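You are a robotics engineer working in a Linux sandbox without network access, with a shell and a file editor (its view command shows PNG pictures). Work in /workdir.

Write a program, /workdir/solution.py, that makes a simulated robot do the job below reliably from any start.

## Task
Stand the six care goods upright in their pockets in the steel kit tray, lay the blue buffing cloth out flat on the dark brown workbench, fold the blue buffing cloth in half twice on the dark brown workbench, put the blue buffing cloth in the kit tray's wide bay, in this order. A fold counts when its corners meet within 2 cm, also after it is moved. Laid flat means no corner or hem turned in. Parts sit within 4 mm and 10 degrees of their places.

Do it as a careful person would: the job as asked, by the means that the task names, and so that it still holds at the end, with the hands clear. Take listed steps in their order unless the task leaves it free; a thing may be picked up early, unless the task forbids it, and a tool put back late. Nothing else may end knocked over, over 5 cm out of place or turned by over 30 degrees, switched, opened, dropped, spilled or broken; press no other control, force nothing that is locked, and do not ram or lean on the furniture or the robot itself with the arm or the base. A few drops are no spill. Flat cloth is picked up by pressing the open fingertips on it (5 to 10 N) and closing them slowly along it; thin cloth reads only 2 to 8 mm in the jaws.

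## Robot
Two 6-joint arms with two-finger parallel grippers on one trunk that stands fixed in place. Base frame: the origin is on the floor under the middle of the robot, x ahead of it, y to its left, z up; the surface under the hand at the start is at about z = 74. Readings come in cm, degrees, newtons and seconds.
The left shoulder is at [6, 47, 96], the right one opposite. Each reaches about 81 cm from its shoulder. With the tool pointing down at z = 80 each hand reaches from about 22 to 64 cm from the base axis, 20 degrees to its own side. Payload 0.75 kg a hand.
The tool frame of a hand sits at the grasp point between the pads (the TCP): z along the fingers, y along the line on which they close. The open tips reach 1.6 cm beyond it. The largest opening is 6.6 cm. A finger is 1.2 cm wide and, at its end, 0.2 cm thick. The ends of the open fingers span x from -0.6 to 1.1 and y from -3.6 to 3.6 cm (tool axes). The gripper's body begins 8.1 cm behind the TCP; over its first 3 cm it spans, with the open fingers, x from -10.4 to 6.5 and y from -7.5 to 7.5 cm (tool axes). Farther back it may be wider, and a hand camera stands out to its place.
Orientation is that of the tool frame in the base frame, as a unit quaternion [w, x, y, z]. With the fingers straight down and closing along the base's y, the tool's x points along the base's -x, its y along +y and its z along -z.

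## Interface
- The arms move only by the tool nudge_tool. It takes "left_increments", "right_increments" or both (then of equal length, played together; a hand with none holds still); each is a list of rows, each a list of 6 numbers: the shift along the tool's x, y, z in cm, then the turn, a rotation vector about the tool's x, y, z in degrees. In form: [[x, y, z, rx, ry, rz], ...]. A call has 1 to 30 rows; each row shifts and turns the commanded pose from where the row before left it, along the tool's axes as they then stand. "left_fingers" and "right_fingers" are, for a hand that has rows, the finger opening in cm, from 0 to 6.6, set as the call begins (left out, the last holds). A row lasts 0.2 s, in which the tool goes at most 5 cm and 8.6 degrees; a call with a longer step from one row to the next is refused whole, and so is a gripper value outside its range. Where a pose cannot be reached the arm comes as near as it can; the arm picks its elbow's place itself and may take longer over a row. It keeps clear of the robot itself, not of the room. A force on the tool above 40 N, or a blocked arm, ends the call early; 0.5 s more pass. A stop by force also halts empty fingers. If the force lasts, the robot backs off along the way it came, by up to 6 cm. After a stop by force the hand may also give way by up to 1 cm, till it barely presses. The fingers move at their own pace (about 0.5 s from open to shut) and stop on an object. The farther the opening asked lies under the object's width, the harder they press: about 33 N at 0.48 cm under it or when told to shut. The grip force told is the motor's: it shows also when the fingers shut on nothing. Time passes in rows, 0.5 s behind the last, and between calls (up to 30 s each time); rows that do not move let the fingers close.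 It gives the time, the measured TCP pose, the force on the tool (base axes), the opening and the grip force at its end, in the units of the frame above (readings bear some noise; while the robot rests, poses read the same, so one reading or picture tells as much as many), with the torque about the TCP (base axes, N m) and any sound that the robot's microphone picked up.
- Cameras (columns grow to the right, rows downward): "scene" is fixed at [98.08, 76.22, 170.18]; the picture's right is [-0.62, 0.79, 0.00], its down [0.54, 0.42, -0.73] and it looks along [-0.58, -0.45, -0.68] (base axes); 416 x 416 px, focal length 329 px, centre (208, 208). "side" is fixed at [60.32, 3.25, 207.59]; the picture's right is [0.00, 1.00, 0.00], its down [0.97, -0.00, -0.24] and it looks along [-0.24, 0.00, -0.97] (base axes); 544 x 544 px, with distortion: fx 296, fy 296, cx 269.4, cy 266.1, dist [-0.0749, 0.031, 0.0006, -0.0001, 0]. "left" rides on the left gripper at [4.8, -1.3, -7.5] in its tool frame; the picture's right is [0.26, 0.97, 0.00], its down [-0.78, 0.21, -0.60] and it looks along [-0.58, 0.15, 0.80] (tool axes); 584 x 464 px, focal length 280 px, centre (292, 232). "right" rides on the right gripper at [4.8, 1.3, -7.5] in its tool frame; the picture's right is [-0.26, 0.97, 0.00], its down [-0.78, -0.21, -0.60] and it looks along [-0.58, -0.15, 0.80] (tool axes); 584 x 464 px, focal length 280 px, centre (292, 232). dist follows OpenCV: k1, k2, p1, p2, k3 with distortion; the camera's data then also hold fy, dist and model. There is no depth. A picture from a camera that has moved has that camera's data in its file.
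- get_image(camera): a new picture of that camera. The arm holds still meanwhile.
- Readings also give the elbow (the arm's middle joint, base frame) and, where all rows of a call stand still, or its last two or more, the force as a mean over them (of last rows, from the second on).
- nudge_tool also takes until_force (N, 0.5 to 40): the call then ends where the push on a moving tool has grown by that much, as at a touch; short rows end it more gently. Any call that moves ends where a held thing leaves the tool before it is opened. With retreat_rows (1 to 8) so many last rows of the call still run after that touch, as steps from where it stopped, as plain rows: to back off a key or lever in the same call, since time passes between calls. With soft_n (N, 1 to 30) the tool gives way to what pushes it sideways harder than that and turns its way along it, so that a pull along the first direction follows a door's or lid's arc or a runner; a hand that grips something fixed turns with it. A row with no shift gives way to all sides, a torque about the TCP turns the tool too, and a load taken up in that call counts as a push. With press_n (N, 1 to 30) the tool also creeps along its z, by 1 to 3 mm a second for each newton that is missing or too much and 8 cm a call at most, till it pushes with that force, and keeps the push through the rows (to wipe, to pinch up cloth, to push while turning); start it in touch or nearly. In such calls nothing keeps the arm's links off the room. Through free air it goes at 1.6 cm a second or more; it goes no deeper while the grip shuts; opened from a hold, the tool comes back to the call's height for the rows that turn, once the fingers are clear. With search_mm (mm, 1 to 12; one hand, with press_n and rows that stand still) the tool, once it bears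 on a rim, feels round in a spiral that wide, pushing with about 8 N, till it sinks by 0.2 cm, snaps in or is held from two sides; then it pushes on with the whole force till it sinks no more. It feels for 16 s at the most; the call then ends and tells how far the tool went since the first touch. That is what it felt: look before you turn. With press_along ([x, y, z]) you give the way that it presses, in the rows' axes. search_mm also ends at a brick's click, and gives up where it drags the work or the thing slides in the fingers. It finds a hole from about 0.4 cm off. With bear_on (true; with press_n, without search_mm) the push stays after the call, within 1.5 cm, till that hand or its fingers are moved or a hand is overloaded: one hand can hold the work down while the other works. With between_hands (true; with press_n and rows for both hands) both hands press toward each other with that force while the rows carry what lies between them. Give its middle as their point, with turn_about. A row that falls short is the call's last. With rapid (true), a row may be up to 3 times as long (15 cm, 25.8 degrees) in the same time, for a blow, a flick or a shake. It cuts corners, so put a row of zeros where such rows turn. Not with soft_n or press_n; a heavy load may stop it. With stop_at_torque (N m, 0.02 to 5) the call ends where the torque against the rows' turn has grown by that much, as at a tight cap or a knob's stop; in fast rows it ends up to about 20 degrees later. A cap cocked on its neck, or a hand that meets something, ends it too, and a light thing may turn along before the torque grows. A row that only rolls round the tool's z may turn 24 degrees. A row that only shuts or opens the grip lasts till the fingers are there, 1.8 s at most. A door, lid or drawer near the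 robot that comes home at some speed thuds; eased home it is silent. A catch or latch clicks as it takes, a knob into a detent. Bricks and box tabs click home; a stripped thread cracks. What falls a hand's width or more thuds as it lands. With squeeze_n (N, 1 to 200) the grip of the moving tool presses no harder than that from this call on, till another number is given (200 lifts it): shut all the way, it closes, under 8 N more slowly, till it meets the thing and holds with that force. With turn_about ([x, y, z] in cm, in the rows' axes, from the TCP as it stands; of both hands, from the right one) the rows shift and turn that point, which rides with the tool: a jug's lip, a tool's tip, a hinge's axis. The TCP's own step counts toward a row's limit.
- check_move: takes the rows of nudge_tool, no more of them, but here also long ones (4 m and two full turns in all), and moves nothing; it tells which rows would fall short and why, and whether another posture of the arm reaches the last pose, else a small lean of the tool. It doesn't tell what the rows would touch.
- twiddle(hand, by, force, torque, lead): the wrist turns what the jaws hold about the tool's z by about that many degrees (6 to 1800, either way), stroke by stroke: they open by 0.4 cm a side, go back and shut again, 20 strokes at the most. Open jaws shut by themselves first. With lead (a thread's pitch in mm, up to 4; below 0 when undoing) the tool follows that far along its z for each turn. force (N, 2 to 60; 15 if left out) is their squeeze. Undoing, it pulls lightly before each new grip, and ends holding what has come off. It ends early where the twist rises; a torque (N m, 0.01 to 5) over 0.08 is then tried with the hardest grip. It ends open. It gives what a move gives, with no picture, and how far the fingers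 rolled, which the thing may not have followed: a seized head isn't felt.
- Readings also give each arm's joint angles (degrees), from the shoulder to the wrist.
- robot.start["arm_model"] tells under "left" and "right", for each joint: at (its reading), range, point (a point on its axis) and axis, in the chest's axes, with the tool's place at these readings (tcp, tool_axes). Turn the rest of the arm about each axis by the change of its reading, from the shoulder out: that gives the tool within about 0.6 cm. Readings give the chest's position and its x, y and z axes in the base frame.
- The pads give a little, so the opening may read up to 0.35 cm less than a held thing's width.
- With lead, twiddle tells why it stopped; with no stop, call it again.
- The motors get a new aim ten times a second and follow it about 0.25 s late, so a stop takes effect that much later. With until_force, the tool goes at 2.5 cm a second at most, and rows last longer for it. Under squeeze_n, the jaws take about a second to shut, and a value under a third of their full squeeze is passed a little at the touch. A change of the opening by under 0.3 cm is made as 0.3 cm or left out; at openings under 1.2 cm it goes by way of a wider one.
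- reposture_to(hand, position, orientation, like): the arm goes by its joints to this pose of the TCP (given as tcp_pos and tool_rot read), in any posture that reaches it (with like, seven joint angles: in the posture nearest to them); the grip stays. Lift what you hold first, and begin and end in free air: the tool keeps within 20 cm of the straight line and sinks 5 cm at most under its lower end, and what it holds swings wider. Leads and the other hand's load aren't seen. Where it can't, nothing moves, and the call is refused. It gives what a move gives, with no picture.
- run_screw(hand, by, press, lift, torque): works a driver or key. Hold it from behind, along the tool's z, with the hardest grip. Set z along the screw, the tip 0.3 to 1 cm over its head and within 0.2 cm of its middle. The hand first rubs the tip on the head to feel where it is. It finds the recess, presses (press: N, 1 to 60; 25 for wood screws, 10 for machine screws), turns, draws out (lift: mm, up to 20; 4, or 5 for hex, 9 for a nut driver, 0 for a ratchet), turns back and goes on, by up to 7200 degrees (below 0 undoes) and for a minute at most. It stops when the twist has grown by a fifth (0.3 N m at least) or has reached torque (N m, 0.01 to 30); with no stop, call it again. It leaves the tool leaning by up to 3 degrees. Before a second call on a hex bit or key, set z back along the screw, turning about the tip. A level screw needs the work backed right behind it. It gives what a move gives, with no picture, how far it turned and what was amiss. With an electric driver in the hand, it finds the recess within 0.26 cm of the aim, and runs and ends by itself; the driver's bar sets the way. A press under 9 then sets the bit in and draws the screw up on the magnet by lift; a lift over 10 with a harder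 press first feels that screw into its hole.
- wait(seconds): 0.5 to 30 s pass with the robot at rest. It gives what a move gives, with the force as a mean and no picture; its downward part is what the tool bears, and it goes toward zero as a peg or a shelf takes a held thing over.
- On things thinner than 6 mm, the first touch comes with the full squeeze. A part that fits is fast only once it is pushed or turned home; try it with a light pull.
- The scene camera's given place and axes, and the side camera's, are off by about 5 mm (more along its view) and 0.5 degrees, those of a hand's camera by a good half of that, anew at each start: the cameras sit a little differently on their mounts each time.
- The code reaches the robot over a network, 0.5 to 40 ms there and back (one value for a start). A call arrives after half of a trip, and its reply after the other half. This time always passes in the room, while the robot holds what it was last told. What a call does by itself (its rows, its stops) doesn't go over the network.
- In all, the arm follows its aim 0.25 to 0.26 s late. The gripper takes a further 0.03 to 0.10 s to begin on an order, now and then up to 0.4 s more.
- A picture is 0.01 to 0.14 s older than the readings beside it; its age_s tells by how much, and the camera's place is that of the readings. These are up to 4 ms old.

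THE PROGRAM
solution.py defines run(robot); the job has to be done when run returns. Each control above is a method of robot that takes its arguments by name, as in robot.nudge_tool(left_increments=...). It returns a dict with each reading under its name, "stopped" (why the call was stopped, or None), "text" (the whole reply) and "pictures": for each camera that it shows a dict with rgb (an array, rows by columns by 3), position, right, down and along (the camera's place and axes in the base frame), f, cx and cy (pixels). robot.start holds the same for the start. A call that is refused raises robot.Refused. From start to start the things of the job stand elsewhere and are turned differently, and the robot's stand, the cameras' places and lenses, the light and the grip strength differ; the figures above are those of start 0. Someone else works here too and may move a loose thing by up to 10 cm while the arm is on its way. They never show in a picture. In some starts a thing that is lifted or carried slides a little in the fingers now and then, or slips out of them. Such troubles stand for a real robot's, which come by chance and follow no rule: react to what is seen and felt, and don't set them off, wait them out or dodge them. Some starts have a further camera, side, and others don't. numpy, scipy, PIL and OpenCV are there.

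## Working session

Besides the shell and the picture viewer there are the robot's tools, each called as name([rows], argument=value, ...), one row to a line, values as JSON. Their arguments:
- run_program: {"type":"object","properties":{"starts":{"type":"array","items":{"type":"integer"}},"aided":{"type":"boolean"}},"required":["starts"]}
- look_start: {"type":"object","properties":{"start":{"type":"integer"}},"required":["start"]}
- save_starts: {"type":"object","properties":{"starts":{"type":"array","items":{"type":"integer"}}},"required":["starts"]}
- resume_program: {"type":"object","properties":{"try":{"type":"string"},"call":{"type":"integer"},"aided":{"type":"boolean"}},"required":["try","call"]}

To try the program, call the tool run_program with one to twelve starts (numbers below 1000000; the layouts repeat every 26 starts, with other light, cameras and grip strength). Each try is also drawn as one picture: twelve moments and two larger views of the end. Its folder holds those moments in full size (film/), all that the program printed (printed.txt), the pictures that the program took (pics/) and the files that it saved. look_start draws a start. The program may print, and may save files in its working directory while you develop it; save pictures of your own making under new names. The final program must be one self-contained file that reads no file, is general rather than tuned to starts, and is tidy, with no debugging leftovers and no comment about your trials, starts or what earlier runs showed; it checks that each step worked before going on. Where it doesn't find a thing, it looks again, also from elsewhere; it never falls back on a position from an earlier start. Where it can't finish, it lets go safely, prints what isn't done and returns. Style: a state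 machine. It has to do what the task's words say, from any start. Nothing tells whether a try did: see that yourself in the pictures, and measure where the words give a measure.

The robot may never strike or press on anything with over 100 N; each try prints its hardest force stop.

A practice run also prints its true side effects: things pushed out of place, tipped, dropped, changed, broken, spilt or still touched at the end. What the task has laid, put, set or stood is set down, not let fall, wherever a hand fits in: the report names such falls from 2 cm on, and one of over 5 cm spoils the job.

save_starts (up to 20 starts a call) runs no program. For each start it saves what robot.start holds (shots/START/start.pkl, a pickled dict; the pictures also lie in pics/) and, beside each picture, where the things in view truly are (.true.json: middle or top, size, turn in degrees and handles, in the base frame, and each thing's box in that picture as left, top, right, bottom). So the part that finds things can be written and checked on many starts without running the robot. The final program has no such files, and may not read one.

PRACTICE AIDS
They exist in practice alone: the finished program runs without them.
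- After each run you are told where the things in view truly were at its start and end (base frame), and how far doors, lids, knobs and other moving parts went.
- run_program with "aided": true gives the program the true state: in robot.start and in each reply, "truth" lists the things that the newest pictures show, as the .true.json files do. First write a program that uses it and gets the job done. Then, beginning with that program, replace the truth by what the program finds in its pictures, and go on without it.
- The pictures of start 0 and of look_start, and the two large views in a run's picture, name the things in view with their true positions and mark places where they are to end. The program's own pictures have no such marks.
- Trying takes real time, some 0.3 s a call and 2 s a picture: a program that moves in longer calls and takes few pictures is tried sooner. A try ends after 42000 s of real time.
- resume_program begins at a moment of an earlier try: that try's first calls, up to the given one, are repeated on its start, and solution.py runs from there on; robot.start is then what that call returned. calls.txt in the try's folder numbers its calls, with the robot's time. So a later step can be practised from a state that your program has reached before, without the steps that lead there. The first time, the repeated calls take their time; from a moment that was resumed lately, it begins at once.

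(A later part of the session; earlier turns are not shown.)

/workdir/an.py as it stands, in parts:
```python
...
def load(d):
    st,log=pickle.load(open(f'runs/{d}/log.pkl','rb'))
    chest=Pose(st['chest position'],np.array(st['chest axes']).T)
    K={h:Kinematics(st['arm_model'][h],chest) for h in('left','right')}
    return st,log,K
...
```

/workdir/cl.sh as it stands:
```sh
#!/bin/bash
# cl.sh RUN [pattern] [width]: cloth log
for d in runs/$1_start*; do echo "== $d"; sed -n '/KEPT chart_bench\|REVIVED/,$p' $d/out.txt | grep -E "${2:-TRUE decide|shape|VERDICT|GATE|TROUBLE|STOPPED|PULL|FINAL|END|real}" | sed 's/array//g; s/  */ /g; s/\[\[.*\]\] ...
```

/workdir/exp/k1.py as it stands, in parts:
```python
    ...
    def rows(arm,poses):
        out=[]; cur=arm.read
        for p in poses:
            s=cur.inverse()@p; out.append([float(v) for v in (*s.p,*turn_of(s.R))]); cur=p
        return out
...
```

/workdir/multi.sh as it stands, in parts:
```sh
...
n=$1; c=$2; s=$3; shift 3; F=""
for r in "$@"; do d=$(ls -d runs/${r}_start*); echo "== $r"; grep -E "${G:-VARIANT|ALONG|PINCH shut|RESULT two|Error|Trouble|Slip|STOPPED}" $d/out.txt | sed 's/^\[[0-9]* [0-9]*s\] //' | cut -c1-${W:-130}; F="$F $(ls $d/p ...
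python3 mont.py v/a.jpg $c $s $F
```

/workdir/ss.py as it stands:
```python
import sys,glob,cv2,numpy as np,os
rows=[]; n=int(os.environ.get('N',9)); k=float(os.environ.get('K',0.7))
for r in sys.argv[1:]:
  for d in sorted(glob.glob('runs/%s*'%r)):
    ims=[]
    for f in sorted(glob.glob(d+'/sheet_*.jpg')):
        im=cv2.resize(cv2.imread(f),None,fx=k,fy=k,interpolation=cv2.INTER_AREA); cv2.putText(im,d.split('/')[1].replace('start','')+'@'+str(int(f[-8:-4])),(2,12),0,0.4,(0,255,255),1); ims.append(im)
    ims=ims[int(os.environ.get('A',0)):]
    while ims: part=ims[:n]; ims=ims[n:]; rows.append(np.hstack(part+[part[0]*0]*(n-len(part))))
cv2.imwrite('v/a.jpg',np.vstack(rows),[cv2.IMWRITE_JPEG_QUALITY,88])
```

```bash
cd /workdir; ./cl.sh 170 "TRUE decide|VERDICT [fsd]|GATE|TROUBLE|STOPPED|PULL|FINAL|END|real|TIME|TRUE shut|TRUE down|SPREAD" 150 | grep -v "VERDICT spread" | cut -c1-135; N=10 K=0.62 python3 ss.py 170_
```

```text
== runs/170_start15
[64 147s] open 0.23 top 80.3 gaps [ 2.3 6.9 9.1 19.9 21.2 27.4] level 27.4
[64 147s] SPREAD area 0.23 []
[64 147s] PULL [([28.01, 9. , 74. ])] left [44.5 5. ] 66 1 spin -83 cost 2.1
[86 190s] open 0.47 top 78.3 gaps [15.2 15.6 18.3 29.1 32.1 44.6] level 44.6
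[86 190s] SPREAD area 0.49 []
[121 245s] open 0.6 top 77.2 gaps [13.1 25.2 27.7 29.4 37.6 46.1] level 46.1
[121 245s] SPREAD area 0.63 [(5.3, ([33., -9.]), ([56., 20.])), (5.5, ([33., -9.]), ([52., 21.])), (6.4, ([ 56., -26.]), ([33., -9.]))]
[158 314s] open 0.6 top 77.4 gaps [14.9 24.1 27.2 29.5 38.6 41.7] level 41.7
[158 314s] SPREAD area 0.62 [(5.7, ([ 24., -19.]), ([ 53., -15.])), (7.1, ([ 24., -19.]), ([24., 17.])), (8.4, ([ 24., -19.]), ([30., 1
[194 384s] open 0.64 top 77.6 gaps [18.5 21. 24.1 29.4 37.6 40.7] level 40.7
[194 384s] SPREAD area 0.66 [(5.6, ([ 25., -17.]), ([ 54., -12.])), (8.5, ([ 25., -17.]), ([25., 22.])), (8.8, ([ 25., -17.]), ([24., 1
[230 450s] open 0.64 top 77.4 gaps [19.6 20.8 23.9 29.3 37.2 41.4] level 41.4
[230 450s] SPREAD area 0.66 [(6.5, ([ 24., -18.]), ([ 52., -14.])), (9.0, ([ 24., -18.]), ([23., 18.]))]
[265 516s] open 0.69 top 77.1 gaps [20.2 21.4 24.2 29.5 36.4 43.6] level 43.6
[265 516s] SPREAD area 0.71 [(6.0, ([ 24., -18.]), ([ 53., -11.])), (7.2, ([ 24., -18.]), ([23., 21.])), (7.8, ([ 24., -18.]), ([22., 1
[302 584s] open 0.77 top 76.9 gaps [21. 25.3 25.6 29.7 38. 46.5] level 46.5
[302 584s] SPREAD area 0.80 [(5.6, ([ 26., -18.]), ([ 55., -14.])), (6.3, ([ 26., -18.]), ([23., 20.])), (7.9, ([ 26., -18.]), ([26., 2
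[302 584s] PULL [([ 54.98, -13.8 , 74. ])] right [ 40. -19.] 102 -1 spin -40 cost 0.5
[321 620s] open 0.49 top 77.6 gaps [14.2 14.4 22.4 23.4 30.9 43.9] level 43.9
[321 620s] SPREAD area 0.52 []
[361 682s] open 0.6 top 76.6 gaps [17.5 19.9 29.4 36.1 36.8 45.7] level 45.7
[361 682s] SPREAD area 0.62 [(2.2, ([ 30., -12.]), ([55., 18.])), (2.5, ([ 30., -12.]), ([52., 17.])), (3.6, ([ 30., -12.]), ([58., 15.
[400 748s] open 0.84 top 77.5 gaps [22.2 25.9 37.6 38.1 43.6 45.9] level 45.9
[400 748s] SPREAD area 0.88 [(2.8, ([47., 19.]), ([ 52., -18.])), (3.5, ([50., 16.]), ([ 52., -18.])), (4.7, ([ 25., -18.]), ([25., 20.
[442 825s] open 0.81 top 77.0 gaps [22.4 23.3 35.4 38.2 43.1 43.5] level 43.5
[442 825s] SPREAD area 0.83 [(2.0, ([ 30., -16.]), ([34., 21.])), (7.4, ([56., 17.]), ([ 54., -18.]))]
[479 889s] open 0.89 top 76.5 gaps [27. 27.1 34.9 38.2 44.8 46.1] level 46.1
[479 889s] SPREAD area 0.93 [(2.0, ([52., 18.]), ([ 53., -18.])), (5.5, ([ 25., -19.]), ([26., 21.])), (6.5, ([ 25., -19.]), ([ 53., -1
[523 964s] open 0.91 top 76.9 gaps [25.9 26.3 31.6 38.4 42.9 44.1] level 44.1
[523 964s] TIME
[524 969s] END [] {'spread': 13, 'pull': 2}
[524 969s] real 2135.1155099868774
== runs/170_start19
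[64 142s] open 0.19 top 80.0 gaps [ 4.3 8.1 10.3 15.9 19.3 25. ] level 25.0
[64 142s] SPREAD area 0.20 []
[64 142s] PULL [([32.29, 2.91, 74. ])] left [37. 14.] 102 1 spin -125 cost 1.8
[85 191s] open 0.4 top 77.6 gaps [10.3 14.9 21.5 24.6 30.4 36.9] level 36.9
[85 191s] SPREAD area 0.40 [(4.6, ([34., 38.]), ([49., 5.]))]
[108 226s] TROUBLE spread the right hand does not get hold of the cloth
[119 246s] open 0.37 top 77.8 gaps [ 8.9 14.8 21.2 21.4 29.9 33.6] level 33.6
[119 246s] SPREAD area 0.38 []
[155 306s] open 0.49 top 76.9 gaps [13.6 19. 23.1 27.6 38. 39.6] level 39.6
[155 306s] SPREAD area 0.52 [(3.1, ([ 56., -27.]), ([41., 8.])), (3.1, ([41., 8.]), ([ 60., -25.]))]
[193 364s] open 0.81 top 77.6 gaps [17.1 27.2 37.7 39. 43.3 44.7] level 44.7
[193 364s] SPREAD area 0.84 [(1.0, ([55., 10.]), ([ 45., -27.])), (5.3, ([ 28., -25.]), ([27., 14.])), (5.5, ([ 26., -22.]), ([27., 14.
[229 431s] open 0.99 top 75.5 gaps [28. 29.2 38.6 39.2 47.3 49.3] level 49.3
[229 431s] VERDICT fold_once
[254 482s] open 0.51 top 76.5 gaps [ 1.9 2.5 38.6 39.1 39.2 39.7] level 39.7
[254 482s] VERDICT fold_again
[260 502s] GATE strip
[260 502s] SPREAD area 0.51 [(0.9, ([42., -4.]), ([ 46., -42.])), (1.7, ([ 32., -43.]), ([28., -4.]))]
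[300 570s] open 0.99 top 75.4 gaps [28.2 29.1 38.5 38.6 47.8 48.2] level 48.2
[300 570s] VERDICT fold_once
[325 623s] open 0.51 top 76.5 gaps [ 1.6 2.7 38.4 38.7 39.1 39.4] level 39.3
[325 623s] VERDICT fold_again
[331 644s] GATE strip
[331 644s] SPREAD area 0.52 [(1.1, ([42., -3.]), ([ 46., -42.])), (1.5, ([ 32., -43.]), ([28., -4.]))]
[369 713s] open 0.98 top 75.3 gaps [27.9 28.9 37.1 38.8 46.2 48.5] level 48.5
[369 713s] SPREAD area 1.02 [(1.0, ([ 29., -20.]), ([30., 18.])), (6.0, ([ 29., -20.]), ([ 57., -21.])), (6.4, ([59., 14.]), ([ 57., -2
[410 776s] open 0.98 top 75.6 gaps [28.4 28.6 37.9 39.1 47.3 48.5] level 48.5
[410 776s] VERDICT fold_once
[437 836s] open 0.5 top 75.5 gaps [ 0.6 1.7 38.4 38.5 39.4 39.4] level 39.4
[437 836s] VERDICT fold_again
[463 882s] TRUE shut 0.22 in [-0.9 -0.9 38.4 37.4] side [5.8 5.3 6.3 5.9] z [0.9 0.6 0.1 1.4] top 76.8 max 39.3
[472 896s] open 0.27 top 75.9 gaps [0.5 0.7 2.2 2.2 2.5 2.5] level 2.5
[472 896s] VERDICT stow
[498 944s] TRUE shut 0.22 in [-0.1 0.2 2.7 2.6] side [4.3 4.1 4.4 4.8] z [1.2 1.2 0.1 0.5] top 76.9 max 3.0
[507 960s] TROUBLE stow the fingers do not hold all the layers
[512 973s] open 0.27 top 75.6 gaps [0.4 0.4 2.8 2.8 2.9 2.9] level 2.9
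[512 973s] VERDICT stow
[520 991s] GATE quarter
[520 991s] PULL [([41.8 , -1.41, 74. ])] right [ 41.5 -14.5] 108 1 spin 57 cost 1.0
[545 1043s] open 0.68 top 77.2 gaps [14.8 22.6 28.8 36.1 37.4 46.7] level 46.7
[545 1043s] SPREAD area 0.71 [(1.6, ([ 24., -21.]), ([ 59., -34.])), (6.3, ([ 24., -21.]), ([35., 6.])), (7.1, ([ 24., -21.]), ([ 64., 
[584 1110s] open 0.83 top 77.3 gaps [24.2 25.8 29.6 33.8 33.8 44.7] level 44.7
[584 1110s] TIME
[585 1115s] END [] {'spread': 9, 'pull': 2, 'trouble': 2, 'first fold': 3, 'second fold': 1, 'stow': 1}
[585 1115s] real 2224.99369931221
== runs/170_start21
[64 141s] open 0.18 top 80.4 gaps [ 2.8 7.8 9.5 17.5 19.2 24.1] level 24.1
[64 141s] SPREAD area 0.18 []
[64 141s] PULL [([28.6 , 19.75, 74. ])] left [37. 8.] 90 1 spin -78 cost 2.2
[87 190s] open 0.5 top 76.6 gaps [ 2.1 15.4 28.5 30.2 34.5 36.3] level 36.3
[87 190s] SPREAD area 0.52 [(4.0, ([ 37., -13.]), ([26., 18.])), (4.3, ([34., 27.]), ([ 47., -10.])), (4.7, ([29., 24.]), ([ 47., -10.]
[123 247s] open 0.85 top 76.6 gaps [19.5 28.5 28.9 35. 39.2 39.9] level 39.9
[123 247s] SPREAD area 0.88 [(5.6, ([45., 4.]), ([ 52., -30.])), (5.8, ([51., 1.]), ([ 52., -30.])), (6.3, ([ 23., -28.]), ([ 52., -30.
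[160 316s] open 0.85 top 76.5 gaps [12.5 28.3 36. 36.8 36.9 45.9] level 45.9
[160 316s] SPREAD area 0.89 [(2.6, ([27., -8.]), ([39., 29.])), (6.4, ([27., -8.]), ([ 54., -16.]))]
[194 375s] open 0.99 top 75.1 gaps [28.7 28.7 38.8 39.4 48. 49. ] level 49.0
[194 375s] VERDICT fold_once
[218 430s] open 0.49 top 76.0 gaps [ 0.3 5.5 35.6 35.8 38.4 38.6] level 38.6
[218 430s] VERDICT fold_again
[226 452s] GATE strip
[226 452s] SPREAD area 0.50 [(1.1, ([41., -4.]), ([ 44., -42.])), (2.0, ([ 31., -42.]), ([27., -5.]))]
[264 520s] open 0.99 top 75.4 gaps [28.2 28.6 38.2 39.4 47.2 48.9] level 48.9
[264 520s] VERDICT fold_once
[286 574s] open 0.51 top 76.5 gaps [ 0.9 3.4 38.5 39.1 39.3 39.9] level 39.9
[286 574s] VERDICT fold_again
[294 595s] GATE strip
[294 595s] SPREAD area 0.51 [(0.9, ([41., -4.]), ([ 44., -43.])), (1.4, ([ 30., -43.]), ([27., -5.]))]
[331 662s] open 0.99 top 75.1 gaps [28.6 28.7 38.4 39.4 47.6 49. ] level 49.0
[331 662s] VERDICT fold_once
[355 709s] open 0.51 top 76.5 gaps [ 0.6 3. 38.5 38.6 39. 39.1] level 39.1
[355 709s] VERDICT fold_again
[363 729s] GATE strip
[363 729s] SPREAD area 0.52 [(1.2, ([41., -5.]), ([ 44., -43.])), (2.2, ([ 30., -45.]), ([27., -5.])), (2.8, ([27., -5.]), ([ 32., -44.
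[363 729s] PULL [([42.4 , -9.95, 74. ])] right [ 40. -19.] 96 -1 spin -86 cost 0.8
[382 768s] open 0.49 top 77.4 gaps [11.6 11.7 20.4 24.3 33.6 44.3] level 44.3
[382 768s] SPREAD area 0.52 []
[417 828s] open 0.57 top 76.4 gaps [18.7 18.9 27.9 33.2 37.4 46.3] level 46.3
[417 828s] SPREAD area 0.59 [(2.0, ([29., 3.]), ([ 54., -25.])), (5.4, ([29., 3.]), ([ 57., -18.])), (6.5, ([29., 3.]), ([52., 21.]))]
[454 888s] open 0.92 top 76.9 gaps [28.3 28.6 36.5 39.3 46.7 47.9] level 47.9
[454 888s] SPREAD area 0.97 [(1.4, ([53., 4.]), ([ 51., -33.])), (4.5, ([ 22., -33.]), ([25., 6.])), (5.8, ([ 22., -33.]), ([ 51., -33.
[490 954s] open 0.95 top 76.2 gaps [25.5 28.8 37.1 39.1 44.5 48.8] level 48.8
[490 954s] SPREAD area 1.01 [(1.3, ([ 27., -11.]), ([32., 28.])), (5.2, ([58., 23.]), ([ 56., -14.])), (5.6, ([ 27., -11.]), ([ 56., -1
[528 1019s] open 0.99 top 75.7 gaps [28. 28.9 38. 39.4 46.8 49.2] level 49.2
[528 1019s] VERDICT fold_once
[555 1078s] open 0.5 top 76.1 gaps [ 0.5 2.1 38. 38.3 39.4 39.7] level 39.7
[555 1078s] VERDICT fold_again
[570 1109s] STOPPED nudge_tool stopped in row 2 (right hand): the held thing left the tool; the commanded pose is now the measured one
[577 1120s] STOPPED nudge_tool stopped in row 1 (right hand): the force on the tool passed its limit at 44 N (the readings are from aft
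[578 1120s] TROUBLE fold_again stopped in row 1 (right hand): the force on the tool passed its limit at 44 N (the readings are from aft
[586 1133s] open 0.49 top 76.1 gaps [ 0.7 2.1 37.7 38.1 39.1 39.5] level 39.5
[586 1133s] VERDICT fold_again
[607 1173s] STOPPED nudge_tool stopped in row 1 (right hand): the force on the tool passed its limit at 45 N (the readings are from aft
[608 1174s] TROUBLE fold_again stopped in row 1 (right hand): the force on the tool passed its limit at 45 N (the readings are from aft
[616 1187s] open 0.48 top 76.7 gaps [ 0.6 2.1 37.7 38.2 39.2 39.6] level 39.6
[616 1187s] VERDICT fold_again
[637 1227s] STOPPED nudge_tool stopped in row 1 (right hand): the force on the tool passed its limit at 44 N (the readings are from aft
[638 1228s] TROUBLE fold_again stopped in row 1 (right hand): the force on the tool passed its limit at 44 N (the readings are from aft
[646 1241s] open 0.48 top 76.7 gaps [ 0.6 2.1 37.7 38.2 39.1 39.6] level 39.6
[646 1241s] TIME
[647 1246s] END [] {'spread': 11, 'pull': 2, 'first fold': 4, 'second fold': 3, 'trouble': 3}
[647 1246s] real 2512.6201314926147
== runs/170_start8
[65 149s] open 0.2 top 80.9 gaps [ 3. 9.1 9.9 19.7 20.1 25.9] level 25.9
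[65 149s] SPREAD area 0.21 []
[65 149s] PULL [([30.14, 26.2 , 74. ])] left [37. 6.5] 84 1 spin -11 cost 1.0
[87 199s] open 0.36 top 78.0 gaps [13.8 15.9 18.2 20.4 33.9 34.8] level 34.8
[87 199s] SPREAD area 0.38 [(4.1, ([27., -9.]), ([34., 25.])), (4.8, ([27., -9.]), ([38., 26.]))]
[124 263s] open 0.74 top 77.3 gaps [13.4 23.2 26.3 29.1 35.2 36.3] level 36.3
[124 263s] SPREAD area 0.75 [(6.5, ([ 23., -17.]), ([ 52., -14.])), (8.7, ([ 23., -17.]), ([27., 21.]))]
[167 337s] open 0.78 top 76.8 gaps [22.5 24.7 29.4 33.6 38.1 44.6] level 44.6
[167 337s] SPREAD area 0.80 [(6.0, ([ 23., -17.]), ([ 52., -14.])), (6.1, ([48., 16.]), ([ 52., -14.])), (7.0, ([ 23., -17.]), ([24., 2
[210 412s] open 0.84 top 77.1 gaps [25.3 27.7 28.2 36.7 36.9 45.4] level 45.4
[210 412s] SPREAD area 0.87 [(1.8, ([ 26., -19.]), ([33., 18.])), (7.5, ([ 26., -19.]), ([ 54., -23.])), (8.0, ([59., 8.]), ([ 54., -23
[245 474s] open 0.94 top 76.0 gaps [23.7 26.4 37.7 38.5 42.2 48.7] level 48.7
[245 474s] SPREAD area 0.97 [(1.3, ([55., 19.]), ([ 50., -18.])), (5.1, ([ 23., -17.]), ([27., 20.])), (8.2, ([27., 20.]), ([55., 19.])
[288 550s] open 0.96 top 75.4 gaps [28. 28.1 37.5 38.7 45.8 48.8] level 48.8
[288 550s] SPREAD area 1.00 [(1.4, ([ 28., -24.]), ([31., 14.])), (5.5, ([60., 13.]), ([ 56., -24.])), (6.7, ([31., 14.]), ([60., 13.])
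[288 550s] PULL [([60.4 , 12.96, 74. ])] left [37. 6.5] 84 1 spin 49 cost 1.3
[320 604s] open 0.42 top 77.9 gaps [12.3 16.6 18.4 25.8 29.8 44.2] level 44.2
[320 604s] SPREAD area 0.44 []
[333 625s] STOPPED nudge_tool stopped in row 3 (right hand): the held thing left the tool; the commanded pose is now the measured one
[365 685s] open 0.67 top 77.2 gaps [11.4 27.5 28.8 38.1 38.6 48.1] level 48.1
[365 685s] SPREAD area 0.70 [(1.4, ([ 52., -29.]), ([31., 2.])), (4.9, ([31., 2.]), ([ 56., -25.])), (6.5, ([31., 2.]), ([54., 18.]))]
[385 710s] STOPPED nudge_tool stopped in row 3 (right hand): the held thing left the tool; the commanded pose is now the measured one
[418 762s] open 0.97 top 75.9 gaps [27.1 27.6 37.6 38.9 45.9 48.1] level 48.1
[418 762s] SPREAD area 1.00 [(1.6, ([57., 17.]), ([ 47., -20.])), (5.0, ([ 21., -14.]), ([29., 23.])), (7.2, ([29., 23.]), ([57., 17.])
[458 831s] open 0.96 top 75.5 gaps [27.4 29. 37.3 38.8 46.3 48.3] level 48.3
[458 831s] SPREAD area 1.00 [(2.0, ([ 27., -18.]), ([30., 17.])), (3.8, ([58., 18.]), ([ 56., -21.])), (5.4, ([ 27., -18.]), ([ 56., -2
[498 897s] open 0.99 top 75.2 gaps [28.8 29. 39. 39.1 48.4 48.8] level 48.8
[498 897s] VERDICT fold_once
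[525 954s] open 0.5 top 75.4 gaps [ 0.3 0.3 39. 39.1 39.2 39.3] level 39.3
[525 954s] VERDICT fold_again
[543 987s] STOPPED nudge_tool stopped in row 2 (right hand): the held thing left the tool; the commanded pose is now the measured one
[550 997s] STOPPED nudge_tool stopped in row 1 (right hand): the force on the tool passed its limit at 40 N (the readings are from afte
[551 998s] TROUBLE fold_again stopped in row 1 (right hand): the force on the tool passed its limit at 40 N (the readings are from afte
[557 1007s] open 0.49 top 75.9 gaps [ 0.2 0.4 39.2 39.2 39.3 39.4] level 39.4
[557 1007s] VERDICT fold_again
[574 1041s] STOPPED nudge_tool stopped in row 2 (right hand): the held thing left the tool; the commanded pose is now the measured one
[582 1052s] STOPPED nudge_tool stopped in row 1 (right hand): the force on the tool passed its limit at 41 N (the readings are from aft
[583 1053s] TROUBLE fold_again stopped in row 1 (right hand): the force on the tool passed its limit at 41 N (the readings are from aft
[591 1066s] open 0.48 top 77.0 gaps [ 0.3 0.3 39.1 39.1 39.3 39.3] level 39.3
[591 1066s] TIME
[592 1071s] END [] {'spread': 11, 'pull': 2, 'first fold': 1, 'second fold': 2, 'trouble': 2}
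[592 1071s] real 2275.5265090465546
```

View /workdir/v/a.jpg

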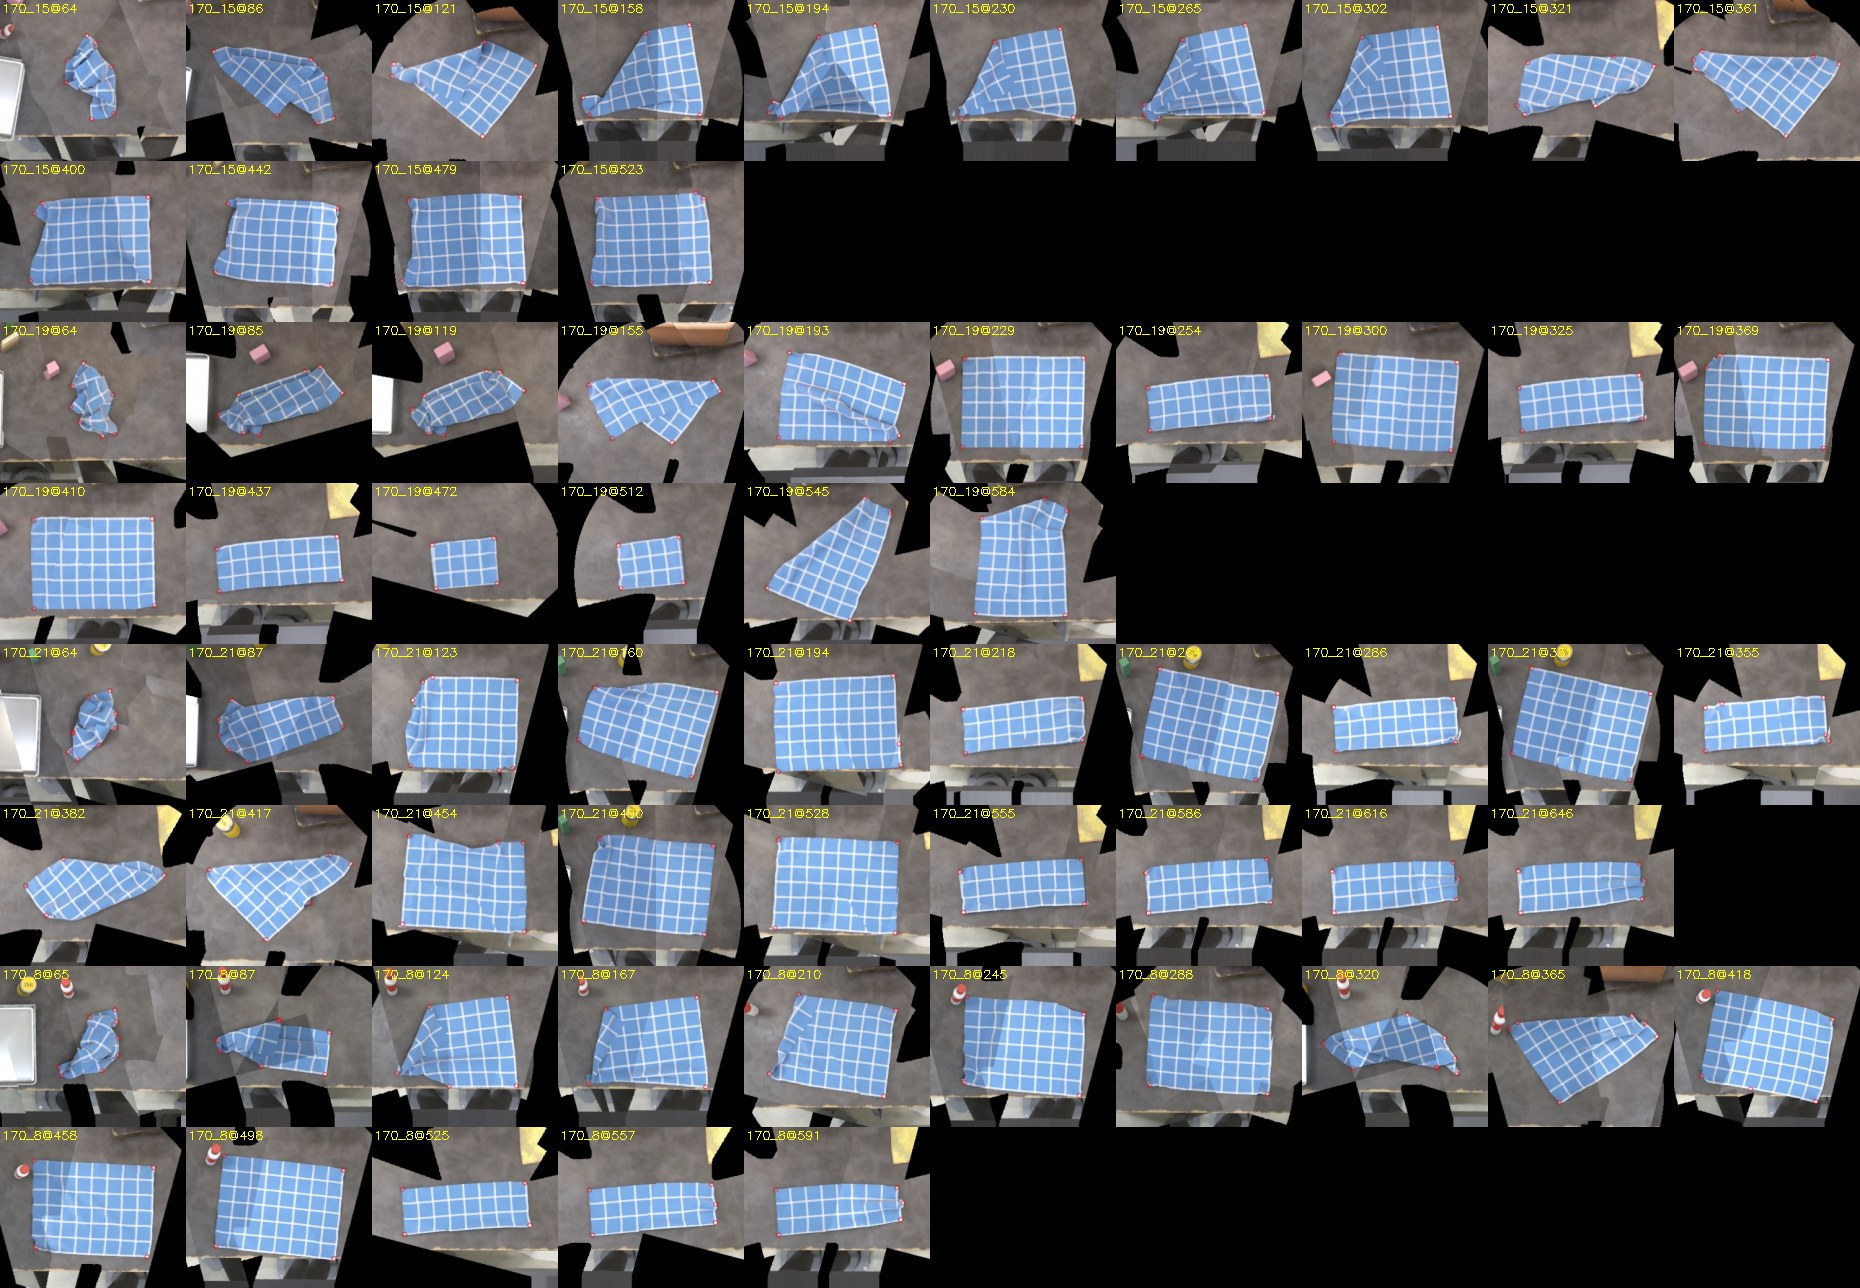

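```bash
cd /workdir && for s in 19 21 8; do echo == $s; awk '/FOLD1/{p=1} p{print} /TRUE decide/{p=0}' runs/170_start$s/out.txt | sed 's/array//g; s/  */ /g' | grep -v "why\|KEPT" | cut -c1-190; done
```

```text
== 19
[229 431s] FOLD1 [(([42.9, 16.6]), -90, 0.0), (([ 43. , -18.6]), 90, 0.0)] lay [ 37. -23.5] 6 -1 cost 4.4
[231 433s] offset [-0.07 -0.02] misfit 1.9 cloth 346
[231 433s] line 0.61 at 0.11
[234 437s] pressed left lean 0.0 [0. 0.2 0.1] F 5.5
[236 445s] pinched left 0.28
[238 449s] offset [-0.02 0.19] misfit 4.2 cloth 345
[238 449s] line 0.63 at 0.24
[240 452s] pressed right lean 0.0 [-0.1 0. -0.1] F 8.9
[242 455s] pinched right 0.22
[254 482s] TRUE decide open 0.51 top 76.5 [[45.2, -42.8, 0.1], [42.8, -43.5, 0.1], [41.4, -3.8, 0.1], [41.1, -4.5, 1.8]] gaps [ 1.9 2.5 38.6 39.1 39.2 39.7] level 39.7
[300 570s] FOLD1 [(([46.04, 16.77]), -94, 0.0), (([ 43.36, -18.21]), 86, 0.0)] lay [ 37. -23.5] 6 -1 cost 4.4
[302 573s] offset [ 0. -0.] misfit 0.8 cloth 349
[302 573s] line 0.60 at -0.18
[305 577s] pressed left lean 0.0 [-0.3 0.2 0. ] F 7.1
[307 584s] pinched left 0.28
[309 588s] offset [-0.02 0.2 ] misfit 2.4 cloth 340
[309 588s] line 0.63 at 0.22
[311 592s] pressed right lean 0.0 [-0.2 -0.1 -0.1] F 14.5
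[313 594s] pinched right 0.22
[325 623s] TRUE decide open 0.51 top 76.5 [[45.2, -42.6, 0.1], [42.7, -43.5, 0.1], [40.9, -4.4, 0.1], [41.0, -4.2, 1.7]] gaps [ 1.6 2.7 38.4 38.7 39.1 39.4] level 39.3
[410 776s] FOLD1 [(([41.9, 11.2]), -90, 0.0), (([ 42.1, -24.1]), 90, 0.0)] lay [ 37. -23.5] 6 -1 cost 4.4
[412 779s] offset [-0.19 0.07] misfit 2.4 cloth 345
[412 779s] line 0.62 at 0.44
[416 784s] pressed right lean 0.0 [-0.1 0.1 -0.1] F 9.7
[418 791s] pinched right 0.28
[420 796s] offset [-0.36 -0.4 ] misfit 3.2 cloth 341
[420 796s] line 0.60 at -0.20
[423 800s] pressed left lean 0.0 [-0.1 0.3 0.1] F 7.0
[425 808s] pinched left 0.28
[437 836s] TRUE decide open 0.5 top 75.5 [[45.1, -42.7, 0.2], [44.5, -42.8, 0.1], [41.5, -3.5, 0.1], [41.3, -4.5, 1.4]] gaps [ 0.6 1.7 38.4 38.5 39.4 39.4] level 39.4
== 21
[194 375s] FOLD1 [(([36.41, 5.63]), -87, 0.0), (([ 38.17, -29.9 ]), 93, 0.0)] lay [ 35.5 -23.5] 6 -1 cost 3.1
[196 379s] offset [0.23 0.01] misfit 10.5 cloth 335
[196 379s] line 0.66 at 0.22
[199 383s] pressed right lean 0.0 [0.1 0.1 0.6] F 22.1
[201 390s] pinched right 0.24
[203 396s] offset [-0.13 -0.6 ] misfit 5.1 cloth 335
[203 396s] line 0.61 at 0.31
[206 400s] pressed left lean 0.0 [-0. 0.1 0.2] F 12.9
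[208 407s] pinched left 0.27
[218 430s] TRUE decide open 0.49 top 76.0 [[45.6, -42.0, 0.1], [40.8, -39.4, 0.1], [41.5, -3.8, 0.7], [41.4, -3.6, 0.9]] gaps [ 0.3 5.5 35.6 35.8 38.4 38.6] level 38.6
[264 520s] FOLD1 [(([47.91, 24.21]), -102, 0.0), (([ 40.55, -10.19]), 78, 0.0)] lay [ 35.5 -23.5] 6 -1 cost 3.1
[266 522s] offset [0.01 0.4 ] misfit 1.2 cloth 363
[266 522s] line 0.60 at 0.06
[268 526s] pressed left lean 0.0 [-0.1 0.2 0.1] F 10.8
[270 533s] pinched left 0.27
[272 538s] offset [0.17 0.49] misfit 3.3 cloth 344
[272 538s] line 0.64 at 0.10
[274 541s] pressed right lean 0.0 [-0.1 -0.1 0.5] F 11.8
[276 549s] pinched right 0.24
[286 574s] TRUE decide open 0.51 top 76.5 [[44.9, -42.9, 0.1], [41.6, -43.7, 0.1], [41.1, -4.6, 0.6], [41.3, -3.8, 1.0]] gaps [ 0.9 3.4 38.5 39.1 39.3 39.9] level 39.9
[331 662s] FOLD1 [(([47.46, 24.23]), -102, 0.0), (([ 39.72, -10.53]), 78, 0.0)] lay [ 35.5 -23.5] 6 -1 cost 3.1
[333 664s] offset [0. 0.2] misfit 1.0 cloth 358
[333 664s] line 0.60 at -0.09
[336 668s] pressed left lean 0.0 [0.1 0.1 0.1] F 12.0
[338 672s] pinched left 0.24
[340 677s] offset [0.23 0.65] misfit 3.4 cloth 339
[340 677s] line 0.64 at 0.10
[343 681s] pressed right lean 0.0 [-0.1 -0. 0.4] F 12.5
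[345 683s] pinched right 0.24
[355 709s] TRUE decide open 0.51 top 76.5 [[45.3, -42.8, 0.1], [42.3, -43.1, 0.1], [41.3, -4.5, 0.3], [41.3, -4.0, 0.6]] gaps [ 0.6 3. 38.5 38.6 39. 39.1] level 39.1
[528 1019s] FOLD1 [(([39.06, 4.12]), -93, 0.0), (([ 37.46, -31.12]), 87, 0.0)] lay [ 35.5 -23.5] 6 -1 cost 3.1
[530 1023s] offset [0.33 0.2 ] misfit 12.7 cloth 345
[530 1023s] line 0.63 at -0.06
[533 1027s] pressed right lean 0.0 [-0.2 0. 0.6] F 24.8
[535 1034s] pinched right 0.24
[537 1040s] offset [-0.2 -0.01] misfit 4.9 cloth 354
[537 1040s] line 0.62 at 0.59
[541 1045s] pressed left lean 0.0 [ 0.1 -0. 0.3] F 14.1
[543 1052s] pinched left 0.27
[555 1078s] TRUE decide open 0.5 top 76.1 [[40.6, -2.7, 0.7], [40.2, -4.2, 2.1], [44.8, -42.2, 0.3], [44.4, -41.9, 0.1]] gaps [ 0.5 2.1 38. 38.3 39.4 39.7] level 39.7
== 8
[498 897s] FOLD1 [(([40.82, 18.19]), -96, 0.0), (([ 36.93, -16.75]), 84, 0.0)] lay [ 35.5 -23.5] 6 -1 cost 3.0
[500 900s] offset [-0.14 -0. ] misfit 2.3 cloth 344
[500 900s] line 0.62 at 0.24
[504 904s] pressed left lean 0.0 [ 0.1 -0.1 0.2] F 24.7
[506 912s] pinched left 0.23
[508 916s] offset [0.2 0.21] misfit 2.9 cloth 344
[508 916s] line 0.66 at -0.31
[513 922s] pressed right lean 0.0 [-0.2 -0.1 0.3] F 17.8
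[515 929s] pinched right 0.28
[525 954s] TRUE decide open 0.5 top 75.4 [[44.4, -42.4, 0.1], [44.7, -42.3, 0.1], [42.1, -3.2, 0.7], [41.9, -3.4, 0.5]] gaps [ 0.3 0.3 39. 39.1 39.2 39.3] level 39.3
```

```bash
cd /workdir && for s in 21 8 19; do echo == $s; awk '/FOLD2/{p=1} p{print} /TRUE decide/{p=0}' runs/170_start$s/out.txt | sed 's/array//g; s/  */ /g' | grep -v "why\|KEPT\|EXTRA" | cut -c1-170 | head -19; done
```

```text
== 21
[561 1098s] FOLD2 [ 44.6 -42.32] [41.67 -2.66] -90 0 0.0
[563 1100s] offset [-0.12 -0.28] misfit 0.8 cloth 25
[565 1103s] offset [0.62 0.2 ] misfit 0.4 cloth 31
[569 1108s] pressed right lean 0.0 [ 0.3 -0. 0.8] F 26.3
[570 1109s] STOPPED nudge_tool stopped in row 2 (right hand): the held thing left the tool; the commanded pose is now the measured one
[577 1120s] STOPPED nudge_tool stopped in row 1 (right hand): the force on the tool passed its limit at 44 N (the readings are from after the stop); the commanded pose is
[578 1120s] TROUBLE fold_again stopped in row 1 (right hand): the force on the tool passed its limit at 44 N (the readings are from after the stop); the commanded pose is
[586 1133s] TRUE decide open 0.49 top 76.1 [[40.8, -2.9, 0.7], [40.4, -4.4, 2.1], [44.3, -42.2, 0.1], [43.7, -41.9, 0.1]] gaps [ 0.7 2.1 37.7 38.1 39.1 39.5] level 39.5
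[594 1155s] FOLD2 [ 44.43 -42.22] [41.34 -2.92] -90 0 0.0
[596 1157s] offset [ 0.42 -0.12] misfit 0.8 cloth 29
[598 1160s] offset [0.27 0.1 ] misfit 0.9 cloth 30
[600 1163s] pressed right lean 0.0 [-0.1 -0. 0.8] F 36.8
[607 1173s] STOPPED nudge_tool stopped in row 1 (right hand): the force on the tool passed its limit at 45 N (the readings are from after the stop); the commanded pose is
[608 1174s] TROUBLE fold_again stopped in row 1 (right hand): the force on the tool passed its limit at 45 N (the readings are from after the stop); the commanded pose is
[616 1187s] TRUE decide open 0.48 top 76.7 [[40.9, -3.0, 0.7], [40.5, -4.5, 2.1], [43.3, -42.5, 0.1], [42.8, -42.1, 0.1]] gaps [ 0.6 2.1 37.7 38.2 39.2 39.6] level 39.6
[624 1208s] FOLD2 [ 43.63 -42.48] [41.42 -3. ] -90 0 0.0
[626 1211s] offset [ 0.33 -0.14] misfit 0.5 cloth 28
[628 1214s] offset [0.29 0.11] misfit 2.2 cloth 30
[630 1217s] pressed right lean 0.0 [-0. -0. 0.8] F 32.0
== 8
[533 974s] FOLD2 [ 44.7 -42.99] [42.18 -2.91] -90 0 0.0
[535 978s] offset [ 0.09 -0.56] misfit 0.6 cloth 26
[537 980s] offset [0.25 0.75] misfit 0.7 cloth 26
[542 986s] pressed right lean 0.0 [ 0.1 -0. 0.5] F 26.1
[543 987s] STOPPED nudge_tool stopped in row 2 (right hand): the held thing left the tool; the commanded pose is now the measured one
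[550 997s] STOPPED nudge_tool stopped in row 1 (right hand): the force on the tool passed its limit at 40 N (the readings are from after the stop); the commanded pose is 
[551 998s] TROUBLE fold_again stopped in row 1 (right hand): the force on the tool passed its limit at 40 N (the readings are from after the stop); the commanded pose is 
[557 1007s] TRUE decide open 0.49 top 75.9 [[43.7, -42.6, 0.1], [43.9, -42.5, 0.2], [42.1, -3.2, 0.7], [41.8, -3.4, 0.5]] gaps [ 0.2 0.4 39.2 39.2 39.3 39.4] level 39.4
[565 1029s] FOLD2 [ 44.42 -43.07] [41.86 -3.1 ] -90 0 0.0
[567 1032s] offset [ 0.37 -0.35] misfit 0.5 cloth 28
[569 1035s] offset [0.18 0.85] misfit 0.8 cloth 24
[573 1039s] pressed right lean 0.0 [-0.1 -0.1 0.5] F 28.9
[574 1041s] STOPPED nudge_tool stopped in row 2 (right hand): the held thing left the tool; the commanded pose is now the measured one
[582 1052s] STOPPED nudge_tool stopped in row 1 (right hand): the force on the tool passed its limit at 41 N (the readings are from after the stop); the commanded pose is
[583 1053s] TROUBLE fold_again stopped in row 1 (right hand): the force on the tool passed its limit at 41 N (the readings are from after the stop); the commanded pose is
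[591 1066s] TRUE decide open 0.48 top 77.0 [[42.8, -42.7, 0.1], [43.1, -42.7, 0.2], [42.1, -3.4, 0.7], [41.9, -3.6, 0.5]] gaps [ 0.3 0.3 39.1 39.1 39.3 39.3] level 39.3
== 19
[443 856s] FOLD2 [ 46.61 -42.54] [42.8 -3.02] -90 0 0.0
[445 859s] offset [ 0.04 -0.16] misfit 0.3 cloth 27
[447 862s] offset [-0.2 0.01] misfit 0.1 cloth 27
[451 867s] pressed right lean 0.0 [ 0.1 0. -0.1] F 10.7
[458 877s] TRUE arch in [-0.2 -0.3 38.9 37.9] side [5.6 4.8 6.3 6. ] z [0.2 0.1 0.1 1.4] top 76.2 max 39.3
[459 878s] touch [-1.67 -0.12] [-7.2 -4.6 22.1]
[460 880s] slid [-0.98 -0.01] [ -1.5 -12.8 10.4]
[461 881s] in [2.33 0.03]
[463 882s] TRUE shut 0.22 in [-0.9 -0.9 38.4 37.4] side [5.8 5.3 6.3 5.9] z [0.9 0.6 0.1 1.4] top 76.8 max 39.3
[467 892s] TRUE free in [41.2 40.8 38.7 38.6] side [6.6 6.2 6.3 6.7] z [0.1 0.5 0.1 0.4] top 75.9 max 2.5
[472 896s] TRUE decide open 0.27 top 75.9 [[41.7, -1.6, 0.1], [41.3, -2.0, 0.5], [41.6, -4.1, 0.1], [42.0, -4.1, 0.4]] gaps [0.5 0.7 2.2 2.2 2.5 2.5] level 2.5
```

```bash
cd /workdir && grep -h "TRUE decide open \(0.9[89]\|0.5\|0.49\)" runs/170_start19/out.txt runs/170_start21/out.txt | sed 's/ gaps.*//; s/TRUE decide//' | cut -c1-150; cat > sv.py <<'E'
import sys,pickle,glob,cv2,numpy as np,os
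tag=sys.argv[1]; ims=[]
for r in sys.argv[2:]:
  for d in sorted(glob.glob('runs/%s*'%r)):
    L=pickle.load(open(d+'/log.pkl','rb'))['log']; pics=sorted(glob.glob(d+'/pics/*.png'))
    own={s:[p for p in pics if p.endswith('_%s.png'%s)] for s in('left','right')}
    for s in own:
        es=[e for e in L if e['side']==s]
        for e,p in zip(es[::-1],own[s][::-1]):
            if e.get('tag','').startswith(tag) and s in os.environ.get('S','left right'):
                im=cv2.imread(p)[:400,40:544]; im=(255*(im/255.)**0.75).astype(np.uint8); k=float(os.environ.get('K',0.75)); im=cv2.resize(im,None,fx=k,fy=k,interpolation=cv2.INTER_AREA)
                cv2.putText(im,'%s@%d %s'%(d.split('/')[1].replace('start',''),e['n'],s[0]),(2,14),0,0.5,(0,255,255),1); ims.append((d,e['n'],im))
ims=[i[2] for i in sorted(ims,key=lambda i:i[:2])]; n=int(os.environ.get('N',4)); rows=[]
while ims: part=ims[:n]; ims=ims[n:]; rows.append(np.hstack(part+[part[0]*0]*(n-len(part))))
cv2.imwrite('v/a.jpg',np.vstack(rows),[cv2.IMWRITE_JPEG_QUALITY,88])
E
S=right K=0.9 python3 sv.py strip 170_
```

```text
[155 306s]  open 0.49 top 76.9 [[38.4, -11.4, 0.2], [55.1, -27.4, 0.2], [40.1, 7.5, 0.1], [52.9, 12.1, 0.2]]
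[229 431s]  open 0.99 top 75.5 [[56.6, -21.3, 0.1], [27.4, -20.3, 0.4], [28.1, 18.9, 0.1], [56.0, 17.3, 1.5]]
[254 482s]  open 0.51 top 76.5 [[45.2, -42.8, 0.1], [42.8, -43.5, 0.1], [41.4, -3.8, 0.1], [41.1, -4.5, 1.8]]
[300 570s]  open 0.99 top 75.4 [[56.9, -21.7, 0.1], [27.9, -19.0, 0.6], [31.5, 19.3, 0.1], [59.6, 16.8, 1.4]]
[325 623s]  open 0.51 top 76.5 [[45.2, -42.6, 0.1], [42.7, -43.5, 0.1], [40.9, -4.4, 0.1], [41.0, -4.2, 1.7]]
[369 713s]  open 0.98 top 75.3 [[56.2, -22.0, 0.1], [27.4, -20.1, 0.7], [29.6, 18.6, 0.1], [57.3, 15.1, 0.5]]
[410 776s]  open 0.98 top 75.6 [[55.5, -26.1, 0.1], [26.9, -26.4, 0.8], [26.4, 12.7, 0.1], [54.8, 11.8, 1.3]]
[437 836s]  open 0.5 top 75.5 [[45.1, -42.7, 0.2], [44.5, -42.8, 0.1], [41.5, -3.5, 0.1], [41.3, -4.5, 1.4]]
[87 190s]  open 0.5 top 76.6 [[37.4, -10.6, 0.1], [37.3, -12.4, 1.2], [31.8, 17.3, 0.1], [46.2, 22.8, 0.2]]
[194 375s]  open 0.99 top 75.1 [[53.4, -30.5, 0.6], [24.7, -31.7, 0.9], [22.6, 7.6, 0.1], [51.3, 8.2, 0.1]]
[218 430s]  open 0.49 top 76.0 [[45.6, -42.0, 0.1], [40.8, -39.4, 0.1], [41.5, -3.8, 0.7], [41.4, -3.6, 0.9]]
[264 520s]  open 0.99 top 75.4 [[55.1, -15.1, 0.1], [27.8, -8.1, 1.4], [34.8, 29.4, 0.1], [62.8, 23.5, 0.3]]
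[286 574s]  open 0.51 top 76.5 [[44.9, -42.9, 0.1], [41.6, -43.7, 0.1], [41.1, -4.6, 0.6], [41.3, -3.8, 1.0]]
[331 662s]  open 0.99 top 75.1 [[54.2, -15.6, 0.1], [26.5, -8.4, 1.1], [34.3, 29.2, 0.1], [62.3, 23.0, 0.1]]
[355 709s]  open 0.51 top 76.5 [[45.3, -42.8, 0.1], [42.3, -43.1, 0.1], [41.3, -4.5, 0.3], [41.3, -4.0, 0.6]]
[382 768s]  open 0.49 top 77.4 [[37.0, -9.7, 0.1], [40.2, 1.5, 1.2], [44.8, -18.3, 0.1], [43.9, -42.6, 0.2]]
[417 828s]  open 0.57 top 76.4 [[29.3, 3.0, 0.1], [50.1, 21.6, 1.6], [42.2, -10.6, 2.1], [54.6, -24.5, 0.4]]
[528 1019s]  open 0.99 top 75.7 [[25.0, 7.7, 0.1], [52.8, 4.8, 1.7], [52.4, -33.2, 0.1], [23.5, -31.7, 0.5]]
[555 1078s]  open 0.5 top 76.1 [[40.6, -2.7, 0.7], [40.2, -4.2, 2.1], [44.8, -42.2, 0.3], [44.4, -41.9, 0.1]]
[586 1133s]  open 0.49 top 76.1 [[40.8, -2.9, 0.7], [40.4, -4.4, 2.1], [44.3, -42.2, 0.1], [43.7, -41.9, 0.1]]
```

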